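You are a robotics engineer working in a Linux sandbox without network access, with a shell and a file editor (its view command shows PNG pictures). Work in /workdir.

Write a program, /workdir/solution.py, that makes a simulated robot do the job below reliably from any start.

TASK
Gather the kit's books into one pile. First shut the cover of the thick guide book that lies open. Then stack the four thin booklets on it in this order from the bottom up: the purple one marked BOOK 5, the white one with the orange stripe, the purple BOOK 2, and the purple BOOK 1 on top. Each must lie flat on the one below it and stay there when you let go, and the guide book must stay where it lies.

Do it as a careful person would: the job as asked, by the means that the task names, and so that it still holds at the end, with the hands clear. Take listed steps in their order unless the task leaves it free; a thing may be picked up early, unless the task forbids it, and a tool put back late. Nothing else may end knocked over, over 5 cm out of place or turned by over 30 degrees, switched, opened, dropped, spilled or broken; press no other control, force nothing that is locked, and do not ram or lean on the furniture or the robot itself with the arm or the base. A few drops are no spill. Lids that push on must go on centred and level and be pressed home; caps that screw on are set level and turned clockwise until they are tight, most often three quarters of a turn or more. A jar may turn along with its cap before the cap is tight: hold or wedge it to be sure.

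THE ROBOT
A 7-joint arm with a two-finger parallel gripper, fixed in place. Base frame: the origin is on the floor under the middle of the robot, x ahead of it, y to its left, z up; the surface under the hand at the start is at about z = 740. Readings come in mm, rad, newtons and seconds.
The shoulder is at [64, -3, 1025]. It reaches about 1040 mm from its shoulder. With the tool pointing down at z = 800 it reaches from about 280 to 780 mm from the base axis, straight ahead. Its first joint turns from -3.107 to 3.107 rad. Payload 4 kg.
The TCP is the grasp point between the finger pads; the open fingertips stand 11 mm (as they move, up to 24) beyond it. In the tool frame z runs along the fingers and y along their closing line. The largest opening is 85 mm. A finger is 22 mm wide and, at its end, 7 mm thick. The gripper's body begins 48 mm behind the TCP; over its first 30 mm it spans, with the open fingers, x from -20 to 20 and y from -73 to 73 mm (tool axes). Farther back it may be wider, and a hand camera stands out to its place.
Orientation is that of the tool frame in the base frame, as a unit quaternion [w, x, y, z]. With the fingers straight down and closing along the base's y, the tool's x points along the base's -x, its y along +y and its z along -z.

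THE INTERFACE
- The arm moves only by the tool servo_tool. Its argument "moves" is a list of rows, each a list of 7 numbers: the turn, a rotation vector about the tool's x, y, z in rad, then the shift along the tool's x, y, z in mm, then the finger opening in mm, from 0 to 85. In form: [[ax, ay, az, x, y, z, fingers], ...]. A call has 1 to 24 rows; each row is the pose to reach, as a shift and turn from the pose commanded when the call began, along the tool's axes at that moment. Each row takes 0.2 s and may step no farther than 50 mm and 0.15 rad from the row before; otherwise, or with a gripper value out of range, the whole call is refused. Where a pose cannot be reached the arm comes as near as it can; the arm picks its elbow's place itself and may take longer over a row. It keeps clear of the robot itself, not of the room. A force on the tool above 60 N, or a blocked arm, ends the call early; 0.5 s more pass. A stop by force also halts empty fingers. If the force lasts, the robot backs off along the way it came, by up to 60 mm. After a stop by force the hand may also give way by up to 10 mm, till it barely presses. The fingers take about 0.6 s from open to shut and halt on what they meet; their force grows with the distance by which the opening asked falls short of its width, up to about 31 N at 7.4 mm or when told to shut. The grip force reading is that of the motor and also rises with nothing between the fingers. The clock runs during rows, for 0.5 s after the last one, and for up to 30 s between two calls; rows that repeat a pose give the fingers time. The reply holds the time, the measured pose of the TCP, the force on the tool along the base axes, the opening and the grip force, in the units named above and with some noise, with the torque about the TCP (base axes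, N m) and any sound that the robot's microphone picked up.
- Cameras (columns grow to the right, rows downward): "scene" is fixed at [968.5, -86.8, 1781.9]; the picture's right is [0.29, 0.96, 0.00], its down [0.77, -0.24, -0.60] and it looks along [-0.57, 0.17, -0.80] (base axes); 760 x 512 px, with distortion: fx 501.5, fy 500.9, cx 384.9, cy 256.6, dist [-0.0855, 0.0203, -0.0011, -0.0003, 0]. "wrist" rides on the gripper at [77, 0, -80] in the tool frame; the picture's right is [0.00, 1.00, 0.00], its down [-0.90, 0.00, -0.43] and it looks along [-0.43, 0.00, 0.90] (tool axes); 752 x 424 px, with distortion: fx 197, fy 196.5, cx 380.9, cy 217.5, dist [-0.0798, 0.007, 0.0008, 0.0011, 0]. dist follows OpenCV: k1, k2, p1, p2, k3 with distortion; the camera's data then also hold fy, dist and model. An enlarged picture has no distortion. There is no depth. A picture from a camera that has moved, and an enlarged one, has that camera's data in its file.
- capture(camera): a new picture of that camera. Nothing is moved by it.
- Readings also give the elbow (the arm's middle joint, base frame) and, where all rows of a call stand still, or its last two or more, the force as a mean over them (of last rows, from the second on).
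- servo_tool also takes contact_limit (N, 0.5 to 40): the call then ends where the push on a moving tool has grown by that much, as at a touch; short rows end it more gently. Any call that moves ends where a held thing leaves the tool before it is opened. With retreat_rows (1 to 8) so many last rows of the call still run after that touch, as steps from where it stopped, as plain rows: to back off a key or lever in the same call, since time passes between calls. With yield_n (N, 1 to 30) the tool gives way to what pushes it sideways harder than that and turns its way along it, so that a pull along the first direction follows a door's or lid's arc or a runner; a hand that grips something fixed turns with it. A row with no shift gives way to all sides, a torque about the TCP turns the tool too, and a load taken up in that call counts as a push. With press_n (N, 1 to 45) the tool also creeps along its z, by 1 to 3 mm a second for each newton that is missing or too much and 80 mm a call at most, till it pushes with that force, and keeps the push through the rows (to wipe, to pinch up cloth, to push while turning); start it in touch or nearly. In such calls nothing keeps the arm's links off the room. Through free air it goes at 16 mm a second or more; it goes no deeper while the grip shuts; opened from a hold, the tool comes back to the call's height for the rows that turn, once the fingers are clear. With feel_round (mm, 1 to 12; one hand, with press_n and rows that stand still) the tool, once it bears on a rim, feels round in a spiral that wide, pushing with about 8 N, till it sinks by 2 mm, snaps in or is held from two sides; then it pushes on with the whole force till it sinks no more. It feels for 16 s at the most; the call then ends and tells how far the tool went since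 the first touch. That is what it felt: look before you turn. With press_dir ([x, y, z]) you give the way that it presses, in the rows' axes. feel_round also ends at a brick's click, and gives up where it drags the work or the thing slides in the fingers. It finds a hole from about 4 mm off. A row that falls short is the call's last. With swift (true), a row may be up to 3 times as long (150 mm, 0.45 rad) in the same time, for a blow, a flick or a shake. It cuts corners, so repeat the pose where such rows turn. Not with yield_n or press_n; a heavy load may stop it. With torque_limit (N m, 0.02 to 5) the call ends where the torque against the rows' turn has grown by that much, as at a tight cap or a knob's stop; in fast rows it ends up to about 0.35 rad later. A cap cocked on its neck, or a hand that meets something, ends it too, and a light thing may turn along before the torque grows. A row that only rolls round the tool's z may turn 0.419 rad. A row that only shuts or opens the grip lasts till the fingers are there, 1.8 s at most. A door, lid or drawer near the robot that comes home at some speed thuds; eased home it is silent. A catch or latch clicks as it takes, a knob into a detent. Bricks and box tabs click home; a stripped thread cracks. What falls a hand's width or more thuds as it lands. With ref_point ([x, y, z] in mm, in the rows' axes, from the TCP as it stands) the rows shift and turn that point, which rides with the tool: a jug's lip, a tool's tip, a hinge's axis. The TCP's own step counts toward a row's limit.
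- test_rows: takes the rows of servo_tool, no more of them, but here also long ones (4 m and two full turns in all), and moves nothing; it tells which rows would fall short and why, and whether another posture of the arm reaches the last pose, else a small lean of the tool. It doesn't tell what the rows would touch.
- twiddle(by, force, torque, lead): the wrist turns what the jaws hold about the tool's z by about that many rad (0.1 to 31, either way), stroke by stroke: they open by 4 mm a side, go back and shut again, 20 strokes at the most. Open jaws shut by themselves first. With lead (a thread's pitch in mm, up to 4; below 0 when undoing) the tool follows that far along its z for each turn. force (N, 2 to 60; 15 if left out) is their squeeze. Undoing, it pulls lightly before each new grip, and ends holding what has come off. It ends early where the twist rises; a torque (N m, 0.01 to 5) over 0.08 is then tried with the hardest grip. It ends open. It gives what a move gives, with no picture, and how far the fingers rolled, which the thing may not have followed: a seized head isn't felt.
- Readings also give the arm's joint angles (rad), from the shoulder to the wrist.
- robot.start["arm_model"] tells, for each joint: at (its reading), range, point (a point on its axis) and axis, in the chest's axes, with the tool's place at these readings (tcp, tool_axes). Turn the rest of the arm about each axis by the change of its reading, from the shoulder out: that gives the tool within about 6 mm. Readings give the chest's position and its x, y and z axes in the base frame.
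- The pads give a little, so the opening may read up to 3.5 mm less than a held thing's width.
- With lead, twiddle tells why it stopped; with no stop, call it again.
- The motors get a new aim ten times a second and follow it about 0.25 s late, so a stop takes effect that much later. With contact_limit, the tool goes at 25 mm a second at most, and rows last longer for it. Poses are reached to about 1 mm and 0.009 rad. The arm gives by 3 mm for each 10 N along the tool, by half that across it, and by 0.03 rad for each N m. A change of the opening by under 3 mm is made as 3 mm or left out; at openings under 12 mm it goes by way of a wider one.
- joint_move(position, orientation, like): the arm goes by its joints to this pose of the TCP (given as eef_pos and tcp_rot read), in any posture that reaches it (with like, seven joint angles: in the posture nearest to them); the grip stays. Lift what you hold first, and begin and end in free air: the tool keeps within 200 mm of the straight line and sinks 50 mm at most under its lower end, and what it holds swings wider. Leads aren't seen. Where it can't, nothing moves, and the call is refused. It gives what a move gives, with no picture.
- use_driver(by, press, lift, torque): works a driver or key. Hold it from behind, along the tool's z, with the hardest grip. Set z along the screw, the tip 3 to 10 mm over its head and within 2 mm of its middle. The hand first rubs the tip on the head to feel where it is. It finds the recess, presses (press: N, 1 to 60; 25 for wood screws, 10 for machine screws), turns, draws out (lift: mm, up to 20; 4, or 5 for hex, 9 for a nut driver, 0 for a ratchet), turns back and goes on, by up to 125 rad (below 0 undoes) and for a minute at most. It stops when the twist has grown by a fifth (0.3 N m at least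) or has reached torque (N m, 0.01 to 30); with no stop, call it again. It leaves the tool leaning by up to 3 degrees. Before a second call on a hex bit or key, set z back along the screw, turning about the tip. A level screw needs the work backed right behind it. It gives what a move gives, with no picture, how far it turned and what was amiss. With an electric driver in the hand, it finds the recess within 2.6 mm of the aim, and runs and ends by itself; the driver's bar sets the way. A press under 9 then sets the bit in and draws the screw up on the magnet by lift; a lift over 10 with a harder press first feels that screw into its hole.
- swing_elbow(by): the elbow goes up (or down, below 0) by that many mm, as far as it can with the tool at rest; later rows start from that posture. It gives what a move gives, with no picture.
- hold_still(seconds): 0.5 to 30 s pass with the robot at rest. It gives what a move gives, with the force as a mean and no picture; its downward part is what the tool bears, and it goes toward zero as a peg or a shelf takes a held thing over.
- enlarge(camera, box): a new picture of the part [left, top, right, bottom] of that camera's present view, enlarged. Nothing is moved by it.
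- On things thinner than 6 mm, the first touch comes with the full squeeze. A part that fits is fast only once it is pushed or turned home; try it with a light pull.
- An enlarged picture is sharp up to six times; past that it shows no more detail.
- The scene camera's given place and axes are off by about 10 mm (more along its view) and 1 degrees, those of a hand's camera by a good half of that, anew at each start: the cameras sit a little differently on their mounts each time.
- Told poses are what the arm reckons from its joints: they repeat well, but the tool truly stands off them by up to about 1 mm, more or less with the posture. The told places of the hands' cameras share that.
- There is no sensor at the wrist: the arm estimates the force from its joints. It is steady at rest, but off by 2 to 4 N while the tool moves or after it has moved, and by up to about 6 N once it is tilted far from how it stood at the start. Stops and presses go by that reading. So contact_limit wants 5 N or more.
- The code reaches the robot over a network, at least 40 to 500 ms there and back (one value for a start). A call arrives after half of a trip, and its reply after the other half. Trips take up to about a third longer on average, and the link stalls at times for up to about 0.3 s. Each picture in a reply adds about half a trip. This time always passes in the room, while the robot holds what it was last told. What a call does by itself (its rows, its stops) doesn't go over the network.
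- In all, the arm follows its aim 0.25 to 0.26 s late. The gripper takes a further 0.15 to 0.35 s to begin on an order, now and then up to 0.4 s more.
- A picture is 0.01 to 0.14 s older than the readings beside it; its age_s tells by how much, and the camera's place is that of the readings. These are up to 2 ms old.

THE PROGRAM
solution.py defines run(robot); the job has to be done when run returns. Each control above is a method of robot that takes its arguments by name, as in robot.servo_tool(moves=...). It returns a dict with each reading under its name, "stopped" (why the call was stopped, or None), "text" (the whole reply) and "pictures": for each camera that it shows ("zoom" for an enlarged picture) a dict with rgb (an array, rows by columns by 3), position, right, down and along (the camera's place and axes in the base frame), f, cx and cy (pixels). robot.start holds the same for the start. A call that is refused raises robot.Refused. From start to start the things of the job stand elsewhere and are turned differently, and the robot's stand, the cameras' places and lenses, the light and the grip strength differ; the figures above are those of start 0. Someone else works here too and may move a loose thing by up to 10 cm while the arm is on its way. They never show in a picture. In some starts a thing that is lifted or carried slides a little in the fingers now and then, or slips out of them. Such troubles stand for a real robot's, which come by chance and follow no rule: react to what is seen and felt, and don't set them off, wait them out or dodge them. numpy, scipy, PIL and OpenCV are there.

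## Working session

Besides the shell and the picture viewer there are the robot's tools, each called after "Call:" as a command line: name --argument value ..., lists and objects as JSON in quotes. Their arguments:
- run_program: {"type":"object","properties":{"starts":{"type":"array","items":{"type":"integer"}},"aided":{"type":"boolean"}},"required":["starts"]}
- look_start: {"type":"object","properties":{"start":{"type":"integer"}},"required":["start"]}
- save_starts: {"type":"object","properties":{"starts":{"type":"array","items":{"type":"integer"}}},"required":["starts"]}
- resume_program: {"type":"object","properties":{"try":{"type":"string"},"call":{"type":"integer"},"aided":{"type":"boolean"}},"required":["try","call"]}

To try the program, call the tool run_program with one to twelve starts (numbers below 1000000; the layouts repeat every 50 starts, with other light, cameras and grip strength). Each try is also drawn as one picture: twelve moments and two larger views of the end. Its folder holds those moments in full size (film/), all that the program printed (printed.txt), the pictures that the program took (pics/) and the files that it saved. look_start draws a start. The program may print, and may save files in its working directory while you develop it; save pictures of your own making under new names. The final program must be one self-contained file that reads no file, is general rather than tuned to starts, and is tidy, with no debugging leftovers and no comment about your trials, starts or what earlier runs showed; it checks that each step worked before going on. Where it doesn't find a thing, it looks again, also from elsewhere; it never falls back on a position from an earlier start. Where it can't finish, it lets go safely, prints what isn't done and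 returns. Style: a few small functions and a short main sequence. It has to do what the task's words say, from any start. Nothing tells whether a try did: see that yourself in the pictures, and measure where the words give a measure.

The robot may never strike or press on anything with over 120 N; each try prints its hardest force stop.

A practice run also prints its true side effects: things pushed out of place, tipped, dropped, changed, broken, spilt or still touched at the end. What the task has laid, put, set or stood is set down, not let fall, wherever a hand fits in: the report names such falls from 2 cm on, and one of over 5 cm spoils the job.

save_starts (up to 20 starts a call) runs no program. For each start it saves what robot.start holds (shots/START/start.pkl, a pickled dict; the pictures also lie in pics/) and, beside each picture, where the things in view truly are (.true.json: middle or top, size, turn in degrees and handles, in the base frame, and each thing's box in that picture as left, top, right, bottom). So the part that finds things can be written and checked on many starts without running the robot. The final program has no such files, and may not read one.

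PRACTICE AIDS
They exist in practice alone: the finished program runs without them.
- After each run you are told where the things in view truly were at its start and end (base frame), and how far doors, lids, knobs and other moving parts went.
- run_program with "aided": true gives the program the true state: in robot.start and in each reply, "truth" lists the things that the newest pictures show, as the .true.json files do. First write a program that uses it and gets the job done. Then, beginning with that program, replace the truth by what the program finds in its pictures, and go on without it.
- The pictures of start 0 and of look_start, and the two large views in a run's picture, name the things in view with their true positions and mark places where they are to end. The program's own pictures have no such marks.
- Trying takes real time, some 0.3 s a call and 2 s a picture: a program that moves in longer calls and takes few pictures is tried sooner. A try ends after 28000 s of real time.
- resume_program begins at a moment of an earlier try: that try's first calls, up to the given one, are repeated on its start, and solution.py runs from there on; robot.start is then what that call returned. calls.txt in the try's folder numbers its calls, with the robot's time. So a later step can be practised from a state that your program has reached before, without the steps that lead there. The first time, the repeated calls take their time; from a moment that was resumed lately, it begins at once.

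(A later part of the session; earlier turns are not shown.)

```bash
cd /workdir && wc -l final.py tail.py && diff final.py final_v4.py; cat tail.py
```

```text
  858 final.py
   54 tail.py
  912 total
39c39
< RIM = 8.5  # width of the dark band along the table's edge
---
> RIM = 7.0  # width of the dark band along the table's edge
573c573
<         tilt = (TILT - (opening - BOOKLET[2]) / (4 * book.half(book.yaw + self.side))) * share
---
>         tilt = (TILT - (GAPE - BOOKLET[2]) / (4 * book.half(book.yaw + self.side))) * share
726,727c726,727
<         arm.follow([grip.bearing(book, t, 85.0) for t in np.linspace(0, 1, 11)], step=12.0)
<         arm.follow([(arm.p, arm.R, 0.0)] * 3)
---
>         arm.follow([grip.bearing(book, t, np.interp(t, [0.3, 1], [85, GAPE])) for t in np.linspace(0, 1, 11)], step=12.0)
>         arm.follow([grip.holding(book)] * 3)


# ---- development log
import pickle as _pk, time as _tm
_LOG=[]; _Z=[]; _OUT=[]
def _say(s): _OUT.append(s)
def _wrapf(name,fmt):
    f=globals()[name]
    def g(*a,**k):
        _say(fmt(*a,**k)); return f(*a,**k)
    globals()[name]=g
_d=np.degrees
_wrapf('slide',lambda arm,eyes,book,shift,home:'slide %.0f %.0f'%(*shift[:2],))
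_wrapf('nudge',lambda arm,eyes,book,shift,turn,stroke:'NUDGE %.0f %.0f %.0f'%(*shift[:2],_d(turn)))
_wrapf('lift_over',lambda arm,eyes,book,g,goal:'lift a%.0f s%.0f t%.0f'%(g.along,_d(g.slant),_d(goal.yaw-book.yaw)))
_wrapf('pull_off',lambda *a,caught:'PULL'+'R'*int(caught))
_wrapf('stack',lambda arm,eyes,books,level,*a:'\n'+books[level].name[-1]+':')
_wrapf('pull_on',lambda *a:'PULLON')
_find=Eyes.find
def _f(s,*G,**K):
    n=len(_LOG); b=_find(s,*G,**K); g=G[0]
    _say('[%.0f %.0f %.0f%s%s]'%(*(b.centre-g.centre)[:2],_d(wrap(b.yaw-g.yaw)),'^'*int(b.centre[2]>765),'+'*(len(_LOG)-n-1))); _LOG[-1]['found']=dict(vars(b)); return b
Eyes.find=_f
_pic=Eyes.picture
def _p(s):
    p=_pic(s); _LOG.append(dict(pic=p,t=s.arm.reply['time'],w=s.arm.reply['width'])); return p
Eyes.picture=_p
_rt=read_title
def read_title(picture,book):
    r=_rt(picture,book); _Z.append((colours(picture, grid(digit_place(book), (16, 13), 0.48, book.yaw))[..., LIGHT],r,book.name))
    if r is None: _say('?')
    return r
_sv=Eyes.survey
def _s(s):
    r=_sv(s); _say('n%d edge %.1f err%s'%(len(_LOG),r[2],np.round(s.error[3:]).astype(int))); return r
Eyes.survey=_s
_J=[]
_uf=Arm.unfold
def _u(s,p):
    a=s.reply; _uf(s,p); _say('UNFOLD'+'x'*(a is s.reply))
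Arm.unfold=_u
_rd=Arm.read
def _r(s,reply):
    import sys
    f=sys._getframe(1); n=[]
    while f and len(n)<3: n.append(f.f_code.co_name); f=f.f_back
    r=_rd(s,reply); _J.append(('<'.join(n[1:]),reply['time'],s.p,s.R,reply['joint angles'],reply['elbow'],reply['stopped'] if 'stopped' in reply else None,reply['width'],reply['wrist_force'])); return r
Arm.read=_r
_run=run; _print=print
def print(s): _say('<'+s[:110]+'>')
def run(robot):
    try: _run(robot)
    finally:
        _print(' '.join(_OUT),'t%.0f'%_LOG[-1]['t'],'elbow %.0f j3 %.1f'%(min(j[5][2] for j in _J[1:]),max(abs(j[4][2]) for j in _J[1:]))); _pk.dump((_LOG,_Z),open('log.pkl','wb')); _pk.dump(_J,open('joints.pkl','wb'))
```

```bash
cd /workdir && sed -n 1,420p final.py
```

```text
"""Shuts the open guide book and stacks the four booklets on it.

A booklet is too flat to be pinched off the table. So it is slid a little over the table's edge, tipped up on one
finger, gripped by its faces and laid on the pile. Each step is planned from a fresh picture of the hand's camera.
Lengths are in mm and angles in rad, in the robot's base frame.
"""
import itertools
from contextlib import suppress
from dataclasses import dataclass, replace

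import cv2
import numpy as np
from scipy import ndimage, optimize
from scipy.spatial.transform import Rotation

UP = np.array([0.0, 0.0, 1.0])
TABLE = 740.0
BOOKLET = (250.0, 180.0, 6.0)
GUIDE = (297.0, 210.0, 24.0)
ORDER = ("BOOK 5", "white booklet", "BOOK 2", "BOOK 1")

# A cover is described by rectangles that stand out from their surroundings in a colour channel:
# channel, weight, extent toward the title's end, extent to the left.
LIGHT, WARM, TEAL = 0, 1, 2
ORANGE = ((WARM, 2, 29, 40, -90, 90), (WARM, 2, -50.5, -44.5, 54, 90))
PURPLE = ((WARM, -1, -125, 125, -90, 90), (LIGHT, 1, 29, 40, -90, 90), *ORANGE,
          (LIGHT, 2, -52, -47.5, -24, 80), (LIGHT, 2, -47.5, 5, -24, -19.5))
WHITE = ((LIGHT, 1.5, -125, 125, -90, 90), (LIGHT, -1, 29, 40, -90, 90), *ORANGE)
OPEN = ((LIGHT, 1, -148.5, 148.5, -105, 105), (TEAL, 1, -150, 150, 105, 200))
SHUT = ((LIGHT, 1, -148.5, 148.5, -105, 92), (TEAL, 1, -148.5, 148.5, 92, 105))
DIGITS = {
    "BOOK 1": """..####... .#####... ######... #..###... ...###... ...###... ...###...
                 ...###... ...###... ...###... ...###... ######### #########""",
    "BOOK 2": """..#####.. .#######. ###..###. ###...### ......### .....###. ....###..
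                 ...###... ..###.... .###..... ####..... ######### #########""",
    "BOOK 5": """.#######. ########. ###...... ###...... ###.##... ########. ####.###.
                 ......### ......### ......### ###..#### .#######. ..#####..""",
}
RIM = 8.5  # width of the dark band along the table's edge

SHOULDER = np.array([60.0, 0.0, 1025.0])
UPPER_ARM, FOREARM, HAND = 421.0, 314.5, 309.5
POSTS = (((60.0, 0.0), 48.0), ((-45.0, 175.0), 28.0))  # the arm's foot and the mast: place, radius
MOST_SWING = np.radians(100)  # of the arm to the left, before it meets the mast
HAND_BALLS = np.array([[0, 0, -100, 50], [0, 0, -200, 45], [0, 0, -310, 58], [84, 0, -100, 22], [55, 0, -155, 40]])

PITCH = np.radians(30)  # slope of a finger that goes under an edge
TILT = np.radians(18)  # slope of a carried booklet
GAPE = 48.0  # opening of the fingers round an edge
BITE = 40.0  # length of finger under an edge that it meets squarely
CREEP = 6.0  # how far a booklet slides from the hand while it is taken up and let down
OVERHANG = 47.0  # of a booklet over the table's edge, where it is taken
PRESS_DEPTH = 4.5  # how far the fingers are aimed into a booklet to slide it
TURN_RATE = np.radians(0.17)  # by which a booklet follows the fingers' turn, for each mm that it slides


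class Stuck(Exception):
    """The job cannot go on."""


class Stopped(Exception):
    """A move ended early or fell short."""


# ---------------------------------------------------------------- geometry

def unit(v):
    return v / np.linalg.norm(v)


def heading(angle):
    return np.array([np.cos(angle), np.sin(angle), 0.0])


def spin(vector):
    return cv2.Rodrigues(np.asarray(vector, float))[0]


def turn_between(a, b):
    return Rotation.from_matrix(a.T @ b).as_rotvec()


def wrap(angle, period=2 * np.pi):
    return (angle + period / 2) % period - period / 2


def axes(z, x):
    """Tool axes with the fingers along z and the camera toward x."""
    z = unit(z)
    x = unit(x - z * (z @ x))
    return np.column_stack([x, np.cross(z, x), z])


@dataclass
class Book:
    """A book lying flat: the middle of its top face, and the way its title end points."""
    name: str
    size: tuple
    pattern: tuple
    centre: np.ndarray
    yaw: float = 0.0

    def half(self, angle):
        """How far the outline reaches from the middle in this direction."""
        return (self.size[0] * abs(np.cos(angle - self.yaw)) + self.size[1] * abs(np.sin(angle - self.yaw))) / 2

    def shifted(self, by):
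        return replace(self, centre=self.centre + by)

    def at_height(self, z):
        return self.shifted(UP * (z - self.centre[2]))

    def covers(self, points, margin=0.0):
        """Whether points lie over the outline, widened by the margin."""
        return np.all([abs((points - self.centre) @ heading(self.yaw + k * np.pi / 2)) < self.size[k] / 2 + margin
                       for k in (0, 1)], 0)

    def gap(self, other):
        """Free distance between two outlines, below zero where they overlap."""
        normals = [book.yaw + k * np.pi / 2 for book in (self, other) for k in (0, 1)]
        return np.max([abs((self.centre - other.centre) @ heading(a)) - self.half(a) - other.half(a) for a in normals], 0)

    def overlaps(self, other):
        return self.gap(other) < -5


def open_cover(guide):
    """The place that the guide's cover takes up while it lies open."""
    return guide.shifted(heading(guide.yaw + np.pi / 2) * GUIDE[1])


# ---------------------------------------------------------------- the arm

def reach_angles(wrist):
    """The arm's swing, its lean and the elbow's bend that bring the wrist this far from the shoulder, elbow up."""
    far = np.linalg.norm(wrist, axis=-1)
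    bend = np.arccos(np.clip((far**2 - UPPER_ARM**2 - FOREARM**2) / (2 * UPPER_ARM * FOREARM), -1, 1))
    lean = np.arccos(wrist[..., 2] / far) - np.arctan2(FOREARM * np.sin(bend), UPPER_ARM + FOREARM * np.cos(bend))
    return np.arctan2(wrist[..., 1], wrist[..., 0]), lean, bend


def posture(p, R):
    """Six joint angles that give this tool pose with the elbow straight up."""
    swing, lean, bend = reach_angles(p - HAND * R[:, 2] - SHOULDER)
    forearm = Rotation.from_euler("ZY", [swing, lean + bend]).as_matrix()
    return np.array([swing, lean, bend, *Rotation.from_matrix(forearm.T @ R @ spin(np.pi * UP)).as_euler("ZYZ")])


def tool_pose(q):
    """The inverse of posture()."""
    upper, forearm = Rotation.from_euler("ZY", [[q[0], q[1]], [q[0], q[1] + q[2]]]).as_matrix()
    R = forearm @ Rotation.from_euler("ZYZ", q[3:]).as_matrix() @ spin(np.pi * UP)
    return SHOULDER + UPPER_ARM * upper[:, 2] + FOREARM * forearm[:, 2] + HAND * R[:, 2], R


def clearance(poses, offsets=0.0):
    """The least room that these poses leave to the robot's own posts and to the ends of the arm's reach and twist."""
    p, R = np.array([pose[0] for pose in poses]) + offsets, np.array([pose[1] for pose in poses])
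    wrist = p - HAND * R[:, :, 2] - SHOULDER
    far, (swing, lean, bend) = np.linalg.norm(wrist, axis=-1), reach_angles(wrist)
    balls = p[..., None, :2] + (HAND_BALLS[:, :3] @ R.transpose(0, 2, 1))[..., :2]
    posts = [(np.linalg.norm(balls - at, axis=-1) - HAND_BALLS[:, 3]).min(-1) - radius for at, radius in POSTS]
    x, y, z = R[:, :, 2].T
    cocked_back = z * np.sin(lean + bend) - (x * np.cos(swing) + y * np.sin(swing)) * np.cos(lean + bend)
    return np.min([far - 250, 725 - far, 200 * (MOST_SWING - swing), 150 * (0.6 - cocked_back), *posts], axis=(0, -1))


def fingertip(opening):
    """How far the fingertips stand beyond the TCP."""
    return 24 - 57 * (1 - np.sqrt(1 - ((opening / 2 - 5) / 57) ** 2))


def finger_under(point, R, top, opening, bite):
    """The pose in which the lower finger bears a point, `bite` behind its tip; `top` is roughly the way to the other."""
    across = R[:, 1] * np.sign(R[:, 1] @ top)
    return point + R[:, 2] * (bite - fingertip(opening)) + across * opening / 2, R, opening


def moved(pose, by):
    return pose[0] + by, pose[1], pose[2]


class Arm:
    """Moves the tool through poses (position, axes, opening) in the base frame."""

    def __init__(self, robot):
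        self.robot = robot
        self.opening = 85.0
        self.read(robot.start)

    def read(self, reply):
        self.reply = reply
        self.p = np.array(reply["eef_pos"], float)
        self.R = Rotation.from_quat(reply["tcp_rot"], scalar_first=True).as_matrix()
        return reply

    @property
    def pose(self):
        return self.p, self.R, self.opening

    def follow(self, poses, step=45.0, slack=8.0, **options):
        """Goes straight from pose to pose; raises Stopped where that fails."""
        rows = []
        for (p, R, w), (p1, R1, w1) in zip([self.pose, *poses], poses):
            turn = turn_between(R, R1)
            n = int(max(np.linalg.norm(p1 - p) / step, np.linalg.norm(turn) / 0.13)) + 1
            rows += [(p + (p1 - p) * t, R @ spin(turn * t), w + (w1 - w) * t) for t in np.arange(1, n + 1) / n]
        for first in range(0, len(rows), 24):
            part = rows[first:first + 24]
            moves = [[*turn_between(self.R, R), *(self.R.T @ (p - self.p)), np.clip(w, 0, 85)] for p, R, w in part]
            try:
                reply = self.read(self.robot.servo_tool(moves=np.array(moves).tolist(), **options))
            except self.robot.Refused as refusal:
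                raise Stopped(str(refusal)) from None
            self.opening = min(reply["width"], 85.0) if reply["stopped"] else part[-1][2]
            if reply["stopped"] or np.linalg.norm(self.p - part[-1][0]) > slack:
                raise Stopped(reply["stopped"] or "the arm fell short")

    def travel(self, pose):
        """Crosses free air by way of elbow-up postures, never lower than both ends; failing that, by the joints."""
        begin, end = posture(self.p, self.R), posture(*pose[:2])
        roll = -self.reply["joint angles"][6]
        begin[5] = roll + wrap(begin[5] - roll)
        poses = []
        for t in np.linspace(0, 1, int(np.abs(end - begin).max() / 0.08) + 2)[1:]:
            p, R = tool_pose(begin + (end - begin) * t)
            p[2] = max(p[2], min(self.p[2], pose[0][2]))
            poses.append((p, R, pose[2]))
        self.opening = pose[2]
        try:
            self.follow([*poses, pose], slack=15.0)
        except Stopped:
            self.rise(120)
            self.unfold(moved(pose, UP * 100))
            self.follow([pose], slack=15.0)

    def unfold(self, pose):
        """Goes to a pose in free air by the joints, into the elbow-up posture, if that is possible."""
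        swing, lean, bend, twist, tip, roll = posture(*pose[:2])
        with suppress(self.robot.Refused):
            self.read(self.robot.joint_move(position=pose[0].tolist(), like=[swing, lean, 0.0, bend, -twist, tip, -roll],
                                            orientation=Rotation.from_matrix(pose[1]).as_quat(scalar_first=True).tolist()))

    def touch_down(self, most):
        """Sinks until the tool meets something; tells whether it did."""
        try:
            self.follow([moved(self.pose, -UP * most)], step=4.0, contact_limit=6.0)
        except Stopped as stop:
            return "force" in str(stop)
        return False

    def withdraw(self, pose, step=25.0):
        """A move away from things; letting go of them may end a call, so it goes on."""
        for _ in range(3):
            try:
                return self.follow([pose], step=step)
            except Stopped:
                continue

    def rise(self, by):
        self.withdraw(moved(self.pose, UP * by))

    def holds_booklet(self):
        return 3 < self.reply["width"] < 9


# ---------------------------------------------------------------- pictures

def project(picture, points):
    """The pixels of points; off the picture where they lie too far to the side of the camera."""
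    local = (points - picture["position"]) @ np.column_stack([picture["right"], picture["down"], picture["along"]])
    seen = local[..., 2] > 0.35 * np.linalg.norm(local, axis=-1)
    x, y = (local[..., i] / np.where(seen, local[..., 2], np.inf) for i in (0, 1))
    k1, k2, p1, p2, k3 = picture.get("dist", np.zeros(5))
    r = x * x + y * y
    radial = 1 + r * (k1 + r * (k2 + r * k3))
    u = (x * radial + 2 * p1 * x * y + p2 * (r + 2 * x * x)) * picture["f"] + picture["cx"]
    v = (y * radial + 2 * p2 * x * y + p1 * (r + 2 * y * y)) * picture.get("fy", picture["f"]) + picture["cy"]
    return np.where(seen[..., None], np.stack([u, v], -1), -100.0)


def ticks(reach, scale):
    return np.arange(-int(reach / scale), int(reach / scale) + 1) * scale


def grid(centre, reach, scale, yaw=0.0):
    """Points on a level grid whose first axis runs along the yaw."""
    along, across = (ticks(r, scale)[:, None] for r in reach)
    return centre + along[:, None] * heading(yaw) + across * heading(yaw + np.pi / 2)


def colours(picture, points):
    """Green (LIGHT), red against blue (WARM) and green against red (TEAL) at a grid of points; NaN where unseen."""
    r, g, b = np.log(picture["rgb"].astype(np.float32) + 10).transpose(2, 0, 1)
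    pixels = project(picture, points).astype(np.float32)
    return cv2.remap(np.dstack([g, r - b, 3 * (g - r)]), pixels, None, cv2.INTER_LINEAR, borderValue=(np.nan,) * 3)


def slopes(view, scale):
    """The view's gradients along its two axes, levelled so that every clear edge counts about one."""
    blur = max(1.5 / scale, 0.8)
    gradient = np.array(np.gradient(ndimage.gaussian_filter(view, (blur, blur, 0)), axis=(0, 1)))
    return np.nan_to_num(gradient / np.sqrt((gradient**2).sum(0) + (0.06 / blur) ** 2))


def stencil(pattern, steps):
    """A pattern drawn on a square grid."""
    def cover(low, high):
        half = (steps[1] - steps[0]) / 2
        return np.clip((np.minimum(steps + half, high) - np.maximum(steps - half, low)) / (2 * half), 0, 1)

    drawn = np.zeros((len(steps), len(steps), 3), np.float32)
    for channel, weight, u0, u1, v0, v1 in pattern:
        drawn[..., channel] += weight * np.outer(cover(u0, u1), cover(v0, v1))
    return drawn


def matches(picture, book, turns, reach, scale, count=1):
    """The best poses for the book among these turns and the shifts within reach, each after its score.

    The score is the share of the pattern's edges that the picture shows: the flux of its slopes into the rectangles.
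    """
    steps = ticks(max(np.hypot(max(-u0, u1), max(-v0, v1)) for _, _, u0, u1, v0, v1 in book.pattern) + 2 * scale, scale)
    places = grid(book.centre, np.add(reach, steps[-1]), scale)
    channels = sorted({rectangle[0] for rectangle in book.pattern})
    along, across = slopes(colours(picture, places)[..., channels], scale)
    inflow = -np.gradient(along, axis=0) - np.gradient(across, axis=1)
    length = sum(abs(weight) * 2 * (u1 - u0 + v1 - v0) for _, weight, u0, u1, v0, v1 in book.pattern) / scale
    drawn, middle = stencil(book.pattern, steps)[..., channels], len(steps) // 2
    yaws = book.yaw + np.radians(turns)
    turned = [cv2.warpAffine(drawn, cv2.getRotationMatrix2D((middle, middle), np.degrees(yaw), 1), drawn.shape[:2])
              for yaw in yaws]
    scores = np.array([cv2.matchTemplate(inflow, template, cv2.TM_CCORR) for template in turned]) / length
    places, best, found = places[middle:-middle, middle:-middle], scores.max(0), []
    for _ in range(count):
        i, j = np.unravel_index(best.argmax(), best.shape)
        found.append((best[i, j], replace(book, centre=places[i, j], yaw=wrap(yaws[scores[:, i, j].argmax()]))))
        best[np.linalg.norm(places - places[i, j], axis=-1) < 140] = 0
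    return found


def search(picture, book, reach, least):
    """Scores and poses of all books of this kind within reach, turned any way."""
    rough = matches(picture, book, np.arange(0, 360, 5), reach, 5.0, count=3 if book.pattern is PURPLE else 1)
    fine = [matches(picture, near, ticks(4, 0.5), (9, 9), 1.5)[0] for score, near in rough if score > 0.6 * least]
    return [(score, seen) for score, seen in fine if score > least]


def books_in(picture, least):
    """Scores and poses of the books that lie on the table under the camera."""
    below = np.array([430, picture["position"][1], TABLE])
    kinds = [Book("guide", GUIDE, OPEN, below + UP * (GUIDE[2] - 2)),
             Book("white booklet", BOOKLET, WHITE, below + UP * BOOKLET[2]),
             Book("purple booklet", BOOKLET, PURPLE, below + UP * BOOKLET[2])]
    return [found for kind in kinds for found in search(picture, kind, (180, 560), least)]


def digit_place(book):
    return book.centre + heading(book.yaw) * 83.6 - heading(book.yaw + np.pi / 2) * 6


def read_title(picture, book):
    """The name of a purple booklet, or None where its digit is not clear."""
    def strokes(image, blur):
        return ndimage.gaussian_filter(image, blur) - ndimage.gaussian_filter(image, 4.5)

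    view = strokes(np.nan_to_num(colours(picture, grid(digit_place(book), (16, 13), 0.48, book.yaw))[..., LIGHT]), 1.0)
    likeness = []
    for name, rows in DIGITS.items():
        digit = np.kron([[mark == "#" for mark in row] for row in rows.split()], np.ones((2, 2), np.float32))
        likeness.append((cv2.matchTemplate(view, strokes(np.pad(digit, 3), 1.5), cv2.TM_CCOEFF_NORMED).max(), name))
    (best, name), (second, _) = sorted(likeness, reverse=True)[:2]
    return name if best > 0.65 and best > second + 0.18 else None


def looks_white(picture, book):
    """Whether an orange stripe crosses a white ground where the booklet has its stripe."""
    rows = colours(picture, grid(book.centre + heading(book.yaw) * 34.5, (20, 70), 5.0, book.yaw))
    stripe, ground = np.nanmedian(rows[len(rows) // 2], 0), np.nanmedian(rows[[0, -1]], (0, 1))
    return stripe[WARM] > ground[WARM] + 0.2 and ground[LIGHT] > stripe[LIGHT] - 0.15


def cover_lies_out(picture, guide):
    """Whether the blue-grey inside of the guide's cover shows beside its hinge."""
    top, beside = [colours(picture, grid(book.centre, (120, 60), 5.0, guide.yaw)) for book in (guide, open_cover(guide))]
    return np.nanmedian(beside[..., TEAL]) > np.nanmedian(top[..., TEAL]) + 0.18


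def corrected(picture, error):
    """The picture with its camera turned and shifted on its mount, in the tool's axes."""
    tool = picture["tool"]
    turn = tool @ spin(error[:3]) @ tool.T
    return {**picture, "position": picture["position"] + tool @ error[3:],
            **{axis: turn @ picture[axis] for axis in ("right", "down", "along")}}


def relocated(picture, place, error):
    """Where a point seen in this picture lies at its height, given the camera's error on its mount."""
    true = corrected(picture, error)
    ray = sum(true[axis] * (picture[axis] @ (place - picture["position"])) for axis in ("right", "down", "along"))
    return true["position"] + ray * (place[2] - true["position"][2]) / ray[2]


def mount_error(sightings):
    """The camera's error on its mount that best brings together the sightings of one book in different pictures."""
    spread = np.array([0.01, 0.01, 0.01, 6.0, 6.0, 10.0])
    pairs = [(i, j) for i, j in itertools.combinations(range(len(sightings)), 2)
             if np.linalg.norm(sightings[i][1].centre - sightings[j][1].centre) < 60]

    def misfit(error):
        places = [relocated(picture, book.centre, error * spread)[:2] for picture, book in sightings]
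        return np.concatenate([error, *[(places[i] - places[j]) / 2.5 for i, j in pairs]])

    return optimize.least_squares(misfit, np.zeros(6), loss="soft_l1").x * spread


def table_edge(pictures, guide, booklets):
    """The x at which the dark floor gives way to the table, beside the books."""
    points = grid(np.array([np.mean([book.centre[0] for book in booklets]) - 100, 0, TABLE]), (90, 1000), 1.5)
    bare = ~np.any([book.covers(points, 20) for book in (guide, open_cover(guide), *booklets)], 0)
```

```bash
cd /workdir && sed -n 420,860p final.py
```

```text
    bare = ~np.any([book.covers(points, 20) for book in (guide, open_cover(guide), *booklets)], 0)
    views = [colours(picture, points) for picture in pictures]
    steps = sum(np.nansum(slopes(view, 1.5)[0, ..., LIGHT] * np.exp(view[..., LIGHT]) * bare, 1) for view in views)
    return points[ndimage.gaussian_filter(steps, 3).argmax(), 0, 0] - RIM


def viewpoint(point, height, roll=0.0):
    """A pose from which the hand's camera looks down on a point, past the open fingers."""
    away = (point - SHOULDER) * [1, 1, 0]
    camera = SHOULDER * [1, 1, 0] + unit(away) * np.clip(np.linalg.norm(away), 340, 690) + UP * (TABLE + height)
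    R = axes(point - camera, spin(UP * roll) @ away) @ spin([0, np.radians(10), 0])
    return camera - R @ [77, 0, -80], R, 85.0


class Eyes:
    """Finds the books with the hand's camera."""

    def __init__(self, arm):
        self.arm = arm
        self.error = np.zeros(6)
        self.doubted = np.zeros(3)

    def picture(self):
        return corrected({**self.arm.robot.capture(camera="wrist")["pictures"]["wrist"], "tool": self.arm.R}, self.error)

    def view_from(self, pose):
        with suppress(Stopped):
            self.arm.travel(pose)
        return self.picture()

    def name_of(self, picture, book):
        """Which book a match is, if any; the title of a purple one is read in an enlarged part of the present view."""
        if book.pattern is not PURPLE:
            return book.name if book.size == GUIDE or looks_white(picture, book) else None
        size = np.array(picture["rgb"].shape[1::-1])
        corner = np.clip(project(picture, digit_place(book)) - size / 12, 0, size - size // 6 - 1).astype(int)
        zoom = self.arm.robot.enlarge(camera="wrist", box=np.r_[corner, corner + size // 6].tolist())["pictures"]["zoom"]
        return read_title(corrected({**zoom, "tool": self.arm.R}, self.error), book)

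    def overview(self, y, roll):
        return self.view_from(viewpoint(np.array([430, y, TABLE]), 440, roll))

    def calibrate(self):
        """Finds how the camera sits on its mount, by looking at the booklets from several sides."""
        pictures = [self.overview(y, roll) for y, roll in ((520, -0.6), (250, -1.4), (-100, 0), (200, 1.2))]
        for least in (0.42, 0.56):
            self.error += mount_error([(picture, book) for picture in [corrected(p, self.error) for p in pictures]
                                       for _, book in books_in(picture, least) if book.size == BOOKLET])

    def survey(self):
        """Looks along the table until all books are seen; returns the guide, the booklets and the table's edge."""
        pictures, best = [], {}
        for y, roll in ((450, -0.6), (100, 0), (-350, 0.3), (650, 0), (280, 0), (-120, 0), (-550, 0.6)):
            pictures.append(self.overview(y, roll))
            for score, book in books_in(pictures[-1], 0.5):
                same = [known.name for _, known in best.values() if np.linalg.norm(known.centre - book.centre) < 15]
                name = same[0] if same else self.name_of(pictures[-1], book)
                if name and score > best.get(name, [0])[0]:
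                    best[name] = score, replace(book, name=name)
            missing = [name for name in ("guide", *ORDER) if name not in best]
            if len(pictures) >= 3 and not missing:
                guide, *booklets = [best[name][1] for name in ("guide", *ORDER)]
                return guide, booklets, table_edge(pictures, guide, booklets)
        raise Stuck("cannot find " + ", ".join(missing))

    def find(self, *guesses, possible=lambda book: True):
        """Looks for a book, from above its last place and then from elsewhere; the guesses differ in look or height."""
        last = guesses[0]
        least = 0.5 if last.size == GUIDE else 0.35
        for offset in (0, 170, -140, 380, -350, 600, 60):
            middle = last.centre + [0, offset, 0]
            picture = self.view_from(viewpoint(middle, 340))
            seen = [found for guess in guesses for found in search(picture, guess.shifted([0, offset, 0]), (160, 320), least)]
            for _, book in sorted(seen, key=lambda found: np.linalg.norm(found[1].centre[:2] - last.centre[:2]) / 1500 - found[0]):
                if possible(book) and self.name_of(picture, book) == last.name:
                    return book
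        raise Stuck("cannot find " + last.name)

    def confirm(self, book):
        """A last look from close by; raises Stopped if the book seems to have been moved since it was found."""
        if np.linalg.norm(book.centre - self.doubted) < 8:
            return
        picture = self.picture()
        here = matches(picture, book, ticks(3, 3.0), (9, 9), 3.0)[0][0]
        elsewhere = matches(picture, book, ticks(42, 3.0), (120, 120), 3.0)[0][0]
        if elsewhere > here + 0.03:
            self.doubted = book.centre
            raise Stopped("it has been moved")


# ---------------------------------------------------------------- the guide's cover

def cover_swing(guide, radius, skew):
    """Poses that hook the open cover by its nearer side edge, swing it over and slide out from under it."""
    shut = heading(guide.yaw - np.pi / 2)
    hinge = guide.at_height(TABLE + GUIDE[2]).centre - shut * GUIDE[1] / 2
    out = heading(guide.yaw) * np.sign(heading(guide.yaw) @ (SHOULDER - hinge))
    z = spin(UP * skew) @ -out * np.cos(PITCH) - UP * np.sin(PITCH)

    def bearing(degrees, opening):
        angle = np.radians(degrees)
        along = shut * np.cos(angle) + UP * np.sin(angle)
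        top = (UP * np.cos(angle) - shut * np.sin(angle)) * np.sign(np.cos(angle))
        x = np.cross(top, z)
        return finger_under(hinge + out * GUIDE[0] / 2 + radius * along, axes(z, -x * np.sign(x @ along)), top, opening, 20.0)

    hooked = moved(bearing(175, 60), -UP * (7 + 6 * abs(np.tan(skew))))
    before = moved(hooked, -z * 45)
    last = np.degrees(np.arcsin(18 / radius))
    arc = [bearing(a, np.interp(abs(a - 90), [15, 70], [28, 60])) for a in [*range(175, 95, -5), *np.linspace(80, last, 16)]]
    free = moved(arc[-1], out * 38)
    return [moved(before, UP * 90), before, hooked], arc, [free, moved(free, UP * 100)]


def plan_cover(guide):
    """The swing with the most room, as far from the hinge and as square to the edge as that allows."""
    def merit(choice):
        room = clearance(sum(cover_swing(guide, *choice), []))
        return min(room, 30) + choice[0] / 15 - 12 * abs(choice[1])
    return cover_swing(guide, *max(itertools.product((80, 110, 140, 170), np.radians(range(-40, 41, 10))), key=merit))


# ---------------------------------------------------------------- taking and laying a booklet

@dataclass
class Grip:
    """A hold on a booklet's edge: the edge's inward normal from the booklet's yaw, the place along it, the hand's slant."""
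    side: float
    along: float
    slant: float

    @property
    def bite(self):
        return BITE - 9 * abs(np.tan(self.slant))

    def edge_point(self, book, tilt=0.0):
        """Where the finger bears the edge when the booklet is tipped up about the opposite edge."""
        normal = book.yaw + self.side
        depth, left = book.half(normal), heading(normal + np.pi / 2)
        pivot = book.centre - UP * BOOKLET[2] + heading(normal) * depth
        return pivot + left * self.along - spin(left * tilt) @ heading(normal) * 2 * depth

    def axes(self, book, share):
        """From a sloping finger under the flat booklet (share 0) to pads in the tipped booklet's plane (share 1)."""
        normal = book.yaw + self.side
        aim = normal + self.slant
        flat = axes(heading(aim), heading(aim + np.copysign(np.pi / 2, self.slant)))
        sloping = spin(heading(aim + np.pi / 2) * PITCH) @ flat
        return sloping @ spin(turn_between(sloping, spin(heading(normal + np.pi / 2) * TILT) @ flat) * share)

    def bearing(self, book, share, opening=GAPE):
        """The open hand with the edge resting on its lower finger; at share 1 it has only to shut."""
        corner = 11 * abs(np.tan(self.slant)) * np.sin(PITCH) * (1 - share)
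        tilt = (TILT - (opening - BOOKLET[2]) / (4 * book.half(book.yaw + self.side))) * share
        return finger_under(self.edge_point(book, tilt) - UP * corner, self.axes(book, share), UP, opening, self.bite)

    def holding(self, book):
        return *self.bearing(book, 1)[:2], 0.0

    def approach(self, book):
        under = moved(self.bearing(book, 0, 85.0), -UP * 6)
        before = moved(under, -under[1][:, 2] * 60)
        return [moved(before, UP * 90), before, under]

    def carry(self, book, goal):
        """Up, and across so high that the booklet clears the pile even if it sags or swivels in the fingers."""
        poses = []
        for t in np.linspace(0, 1, 7):
            centre = book.centre + (goal.centre - book.centre) * t
            centre[2] = goal.centre[2] + 55
            poses.append(self.holding(replace(book, centre=centre, yaw=book.yaw + (goal.yaw - book.yaw) * t)))
        return poses

    def release(self, goal):
        """Lowers the edge on the lower finger, and draws the finger out just above the pile."""
        edge = self.edge_point(goal) + UP * (self.bite * np.sin(PITCH) + 10)
        low = finger_under(edge, self.axes(goal, 0), UP, GAPE, self.bite)
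        free = moved(low, -heading(goal.yaw + self.side) * (self.bite + 12))
        return [self.bearing(goal, 1), low, free, moved(free, UP * 100)]


def slide_corners(shift):
    """A slide's start, bend and end: it goes toward the table's edge early, clear of the things farther in."""
    bend = np.clip(shift, [-np.inf, -60, 0], [np.inf, 60, 0])
    return np.stack([0 * shift, bend, shift], -2)


def possible_slides(book, grip, others, edge):
    """Shifts that bring the gripped edge over the table's edge and keep clear of the other books."""
    outward = edge - OVERHANG - grip.edge_point(book)[0]
    sideways = np.arange(-1000.0, 300.0, 10.0)
    shifts = np.column_stack([np.full_like(sideways, outward), sideways, 0 * sideways])
    if -5 < outward < 9:
        shifts[sideways == 0] = 0
    ends = book.centre + shifts
    free = (ends[:, 0] > edge + 30) & (ends[:, 1] <= max(book.centre[1], 450)) & (ends[:, 1] > others[0].centre[1])
    corners = slide_corners(shifts)
    swept = book.shifted(np.linspace(corners[:, :-1], corners[:, 1:], 20))
    for other in others:
        free &= swept.gap(other).min((0, 2)) >= min(book.gap(other) - 1, 14)
    return shifts[free]


def plan_move(book, pile, others, edge, slants_used=(), slides=0):
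    """Chooses where to slide the booklet first, how to hold it and how to lay it; it shuns what has not worked."""
    side = wrap(-book.yaw) - wrap(-book.yaw, np.pi / 2)
    square = wrap(pile.yaw - book.yaw, np.pi / 2)
    plans = []
    for along in np.linspace(-1, 1, 7) * (book.half(book.yaw + side + np.pi / 2) - 34):
        shifts = possible_slides(book, Grip(side, along, 0), [pile, *others], edge)
        for slant, quarter in itertools.product(np.radians([-48, -35, -20, -5, 5, 20, 35, 48]), (-1, 0, 1)):
            grip = Grip(side, along, slant)
            yaw = book.yaw + square + quarter * np.pi / 2
            goal = replace(book, centre=pile.centre + UP * BOOKLET[2] - heading(yaw + side) * CREEP, yaw=yaw)
            poses = [*grip.approach(book), *grip.carry(book, goal), *grip.release(goal)]
            share = np.r_[np.ones(3), np.linspace(1, 0, 7), np.zeros(4)]
            room = clearance(poses, shifts[:, None] * share[:, None])
            crosswise = abs(wrap(goal.yaw - pile.yaw, np.pi)) > 1
            way = np.abs(book.centre[1] + shifts[:, 1] - pile.centre[1])
            merit = np.minimum(room, 25) - 40 * crosswise - 12 * shifts.any(1) - (along / 22)**2 - 5 * abs(slant) - way / 60
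            merit -= 15 * slants_used.count(slant) + 3 * slides**2 * (np.abs(shifts[:, 1]) > 15)
            plans += [(merit[i], shifts[i], grip, goal) for i in np.flatnonzero(room > 0)]
    return max(plans, key=lambda plan: plan[0], default=(-np.inf, None, None, None))


# ---------------------------------------------------------------- the steps

def pressing(point, yaw):
    """The pose with the shut fingertips on this point, leaning outward only as far as the reach needs."""
    away = (point - SHOULDER) * [1, 1, 0]
    lean = np.arcsin(np.clip((np.linalg.norm(away) - 680) / (HAND + 24), 0, 0.7))
    R = spin(np.cross(unit(away), UP) * lean) @ axes(-UP, heading(yaw))
    return point - R[:, 2] * fingertip(0) + UP * 11 * np.sin(lean), R, 0.0


def feel_top(arm, spot):
    """Sets the shut fingers down on this spot; returns the hand's yaw and by how much higher than thought they stand."""
    yaw = np.arctan2(spot[1], spot[0] - SHOULDER[0])
    arm.travel(pressing(spot + UP * 90, yaw))
    arm.follow([pressing(spot + UP * 12, yaw)])
    if not arm.touch_down(spot[2] + 22 - TABLE):
        raise Stopped("nothing is under the fingers")
    return yaw, (arm.p - pressing(spot, yaw)[0])[2]


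def drag(arm, eyes, book, corners, turn=0.0, pace=12.0):
    """Presses on the booklet and draws it along corners given from its middle; sliding, it turns with the fingers."""
    path = []
    for begin, end in zip(corners, corners[1:]):
        path += list(np.linspace(begin, end, int(np.linalg.norm(end - begin) / pace) + 2)[1:])
    path = [corners[0], corners[0], 0.7 * corners[0] + 0.3 * path[0], *path]
    turns = np.r_[0, 0, np.linspace(0, turn, len(path) - 2)]
    yaw, higher = feel_top(arm, book.centre + corners[0])
    eyes.confirm(book)
    poses = [pressing(book.centre + by + UP * (higher - PRESS_DEPTH), yaw + angle) for by, angle in zip(path, turns)]
    arm.follow(poses[:24], step=49.0, slack=25.0)
    arm.rise(90)


def nudge(arm, eyes, book, shift, turn, stroke):
    """Shifts a booklet gently and turns it, with as many strokes to and fro as the turn needs."""
    strokes = round((abs(turn) / TURN_RATE - np.linalg.norm(shift)) / np.linalg.norm(2 * stroke) + 0.3)
    drag(arm, eyes, book, [0 * shift, shift, *[shift + stroke, shift] * strokes], turn)


def straighten(arm, eyes, book, edge):
    """Turns a booklet square to the table's edge, and brings it over the edge."""
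    turn = -wrap(book.yaw, np.pi / 2)
    outward = edge - OVERHANG + replace(book, yaw=book.yaw + turn).half(0) - book.centre[0]
    nudge(arm, eyes, book, heading(0) * outward, turn, heading(0) * 32)


def slide(arm, eyes, book, shift, home):
    """Slides a booklet briskly; one that has caught on the table is drawn back toward its home first, for a run-up."""
    corners = slide_corners(shift)
    back = np.clip(0.7 * (home - book.centre)[1], -90, 90)
    if back * shift[1] < 0 and min(abs(back), abs(shift[1])) > 15:
        corners[1] = shift[0], back, 0
    drag(arm, eyes, book, corners, pace=40.0)


def pull_on(arm, eyes, book, pile):
    """Presses a booklet that lies half on the pile flat, where the pile bears it, and draws it to the middle."""
    book = book.at_height(pile.centre[2] + BOOKLET[2])
    off = (pile.centre - book.centre) * [1, 1, 0]
    drag(arm, eyes, book, [unit(off) * 60, unit(off) * 60 + off])


def pull_off(arm, book, pile, caught):
    """Draws a booklet that leans on the pile off it; with a run-up where its low edge has caught on the table."""
    points = grid(book.at_height(pile.centre[2] + BOOKLET[2]).centre, np.divide(BOOKLET[:2], 2) - 20, 4.0, book.yaw)
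    feel_top(arm, min(points[~pile.covers(points, 5)], key=lambda point: np.linalg.norm(point - pile.centre)))
    shifts = 0, 0, -14 * caught, -14 * caught, min(35 - book.gap(pile), 110)
    poses = [moved(arm.pose, heading(np.pi / 2) * y) for y in shifts]
    arm.follow(poses, step=30.0 if caught else 6.0, slack=80.0, press_n=12.0)
    arm.rise(90)


def take(arm, eyes, book, grip):
    """Puts a finger under the overhanging edge, tips the booklet up and shuts the fingers on it."""
    hover, before, under = grip.approach(book)
    arm.travel(hover)
    arm.follow([before])
    eyes.confirm(book)
    try:
        arm.follow([under], step=12.0)
        arm.follow([grip.bearing(book, t, 85.0) for t in np.linspace(0, 1, 11)], step=12.0)
        arm.follow([(arm.p, arm.R, 0.0)] * 3)
        if not arm.holds_booklet():
            raise Stopped("the fingers have missed it")
    except Stopped:
        arm.withdraw((arm.p, arm.R, max(arm.opening, GAPE)))
        arm.withdraw(moved(arm.pose, -arm.R[:, 2] * 55), step=8.0)
        raise


def lay(arm, grip, goal):
    """Stands the low edge down, lowers the held edge and draws the finger out."""
    opened, low, free, above = grip.release(goal)
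    with suppress(Stopped):
        arm.follow([grip.holding(goal)], step=6.0)
    if not arm.holds_booklet():
        raise Stopped("it has slipped out")
    with suppress(Stopped):
        arm.follow([(*opened[:2], opening) for opening in (12, 20, 28, 36, 42, GAPE, GAPE)])
    arm.withdraw(low, step=8.0)
    arm.withdraw(free, step=6.0)
    arm.withdraw(above)


def lift_over(arm, eyes, book, grip, goal):
    """Carries the booklet to its goal; if the way is barred, it is laid back."""
    take(arm, eyes, book, grip)
    way = grip.carry(book, goal)
    try:
        arm.follow(way, step=30.0)
    except Stopped:
        if arm.holds_booklet():
            arm.withdraw(way[0])
            lay(arm, grip, book)
        raise
    lay(arm, grip, goal)


def shut_guide(arm, eyes, guide):
    """Swings the cover over until the guide is seen to be shut; returns the shut guide."""
    for _ in range(5):
        guide = eyes.find(replace(guide, pattern=OPEN), replace(guide, pattern=SHUT))
        if guide.pattern is SHUT and not cover_lies_out(eyes.picture(), guide):
            return guide.at_height(TABLE + GUIDE[2])
        (hover, before, hooked), arc, (free, above) = plan_cover(guide)
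        try:
            arm.travel(hover)
            eyes.confirm(guide)
            arm.follow([before])
            arm.follow([hooked], step=12.0)
            arm.follow(arc, step=25.0)
            arm.follow([free], step=5.0)
            arm.follow([above])
        except Stopped as stop:
            print(f"cover: {stop}")
            arm.withdraw(moved(arm.pose, -arm.R[:, 2] * 40), step=8.0)
            arm.rise(90)
    raise Stuck("the cover does not shut")


def find_booklet(eyes, book, pile):
    """Finds a booklet where it lies, on the table or on the pile."""
    def possible(found):
        return found.overlaps(pile) if found.centre[2] > pile.centre[2] else not pile.covers(found.centre)
    return eyes.find(*[book.at_height(z + BOOKLET[2]) for z in (TABLE, pile.centre[2])], possible=possible)


def find_guide(eyes, guide):
    """The shut guide as it lies now; it is looked for only if its rim does not show round the booklets."""
    if matches(eyes.view_from(viewpoint(guide.centre, 340)), guide, ticks(3, 1.5), (9, 9), 1.5)[0][0] > 0.15:
        return guide
    print("The guide has left its place.")
    return eyes.find(guide)


def stack(arm, eyes, books, level, edge):
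    """Brings books[level] onto the pile of those before it. It looks after every step and goes on from what it sees.

    After a lift that has failed, it first makes sure of the booklet below.
    """
    home, slants_used, slides, tolerance, lifted = books[level].centre, [], 0, 14.0, False
    for _ in range(24):
        last, pile = books[level], books[0].shifted(UP * BOOKLET[2] * (level - 1))
        book = books[level] = find_booklet(eyes, last, pile)
        off, askew = (pile.centre - book.centre) * [1, 1, 0], wrap(pile.yaw - book.yaw, np.pi / 2)
        if np.linalg.norm(off) < tolerance and abs(askew) < tolerance / 80:
            return
        try:
            if pile.covers(book.centre, -20):
                tolerance += 2
                nudge(arm, eyes, book, off, askew, heading(pile.yaw) * 24)
            elif pile.covers(book.centre, 30):
                pull_on(arm, eyes, book, pile)
            elif book.overlaps(pile):
                pull_off(arm, book, pile, caught=np.linalg.norm(book.centre - last.centre) < 8)
            elif lifted and level > 1:
                lifted = False
                stack(arm, eyes, books, level - 1, edge)
            else:
                merit, shift, grip, goal = plan_move(book, pile, books[level + 1:], edge, slants_used, slides)
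                if merit < -5 and abs(wrap(book.yaw, np.pi / 2)) > np.radians(4):
                    straighten(arm, eyes, book, edge)
                elif grip is None:
                    raise Stuck(f"no way to take {book.name}")
                elif shift.any():
                    slide(arm, eyes, book, shift, home)
                    books[level], slides = book.shifted(shift), slides + 1
                else:
                    slants_used, lifted = [*slants_used, grip.slant], True
                    lift_over(arm, eyes, book, grip, goal)
                    books[0], books[level] = find_guide(eyes, books[0]), goal
        except Stopped as stop:
            print(f"{book.name}: {stop}")
            arm.rise(90)
    raise Stuck(f"{book.name} does not come to lie on the pile")


def run(robot):
    arm = Arm(robot)
    eyes = Eyes(arm)
    to_do = ["shut the guide", *[f"stack {name}" for name in ORDER]]
    try:
        arm.unfold(viewpoint(np.array([600, 0, TABLE]), 440))
        eyes.calibrate()
        guide, booklets, edge = eyes.survey()
        books = [shut_guide(arm, eyes, guide), *booklets]
        to_do.pop(0)
        for level in range(1, len(books)):
            stack(arm, eyes, books, level, edge)
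            to_do.pop(0)
        print("The guide is shut and the four booklets are stacked on it.")
    except Stuck as reason:
        print(f"Stopped: {reason}. Not done: {', '.join(to_do)}.")
```

```bash
cd /workdir && cat final.py tail.py > solution.py && ls runs | tail -5
```

```text
062_start259
063_start184
064_start102
065_start184
066_start184
```

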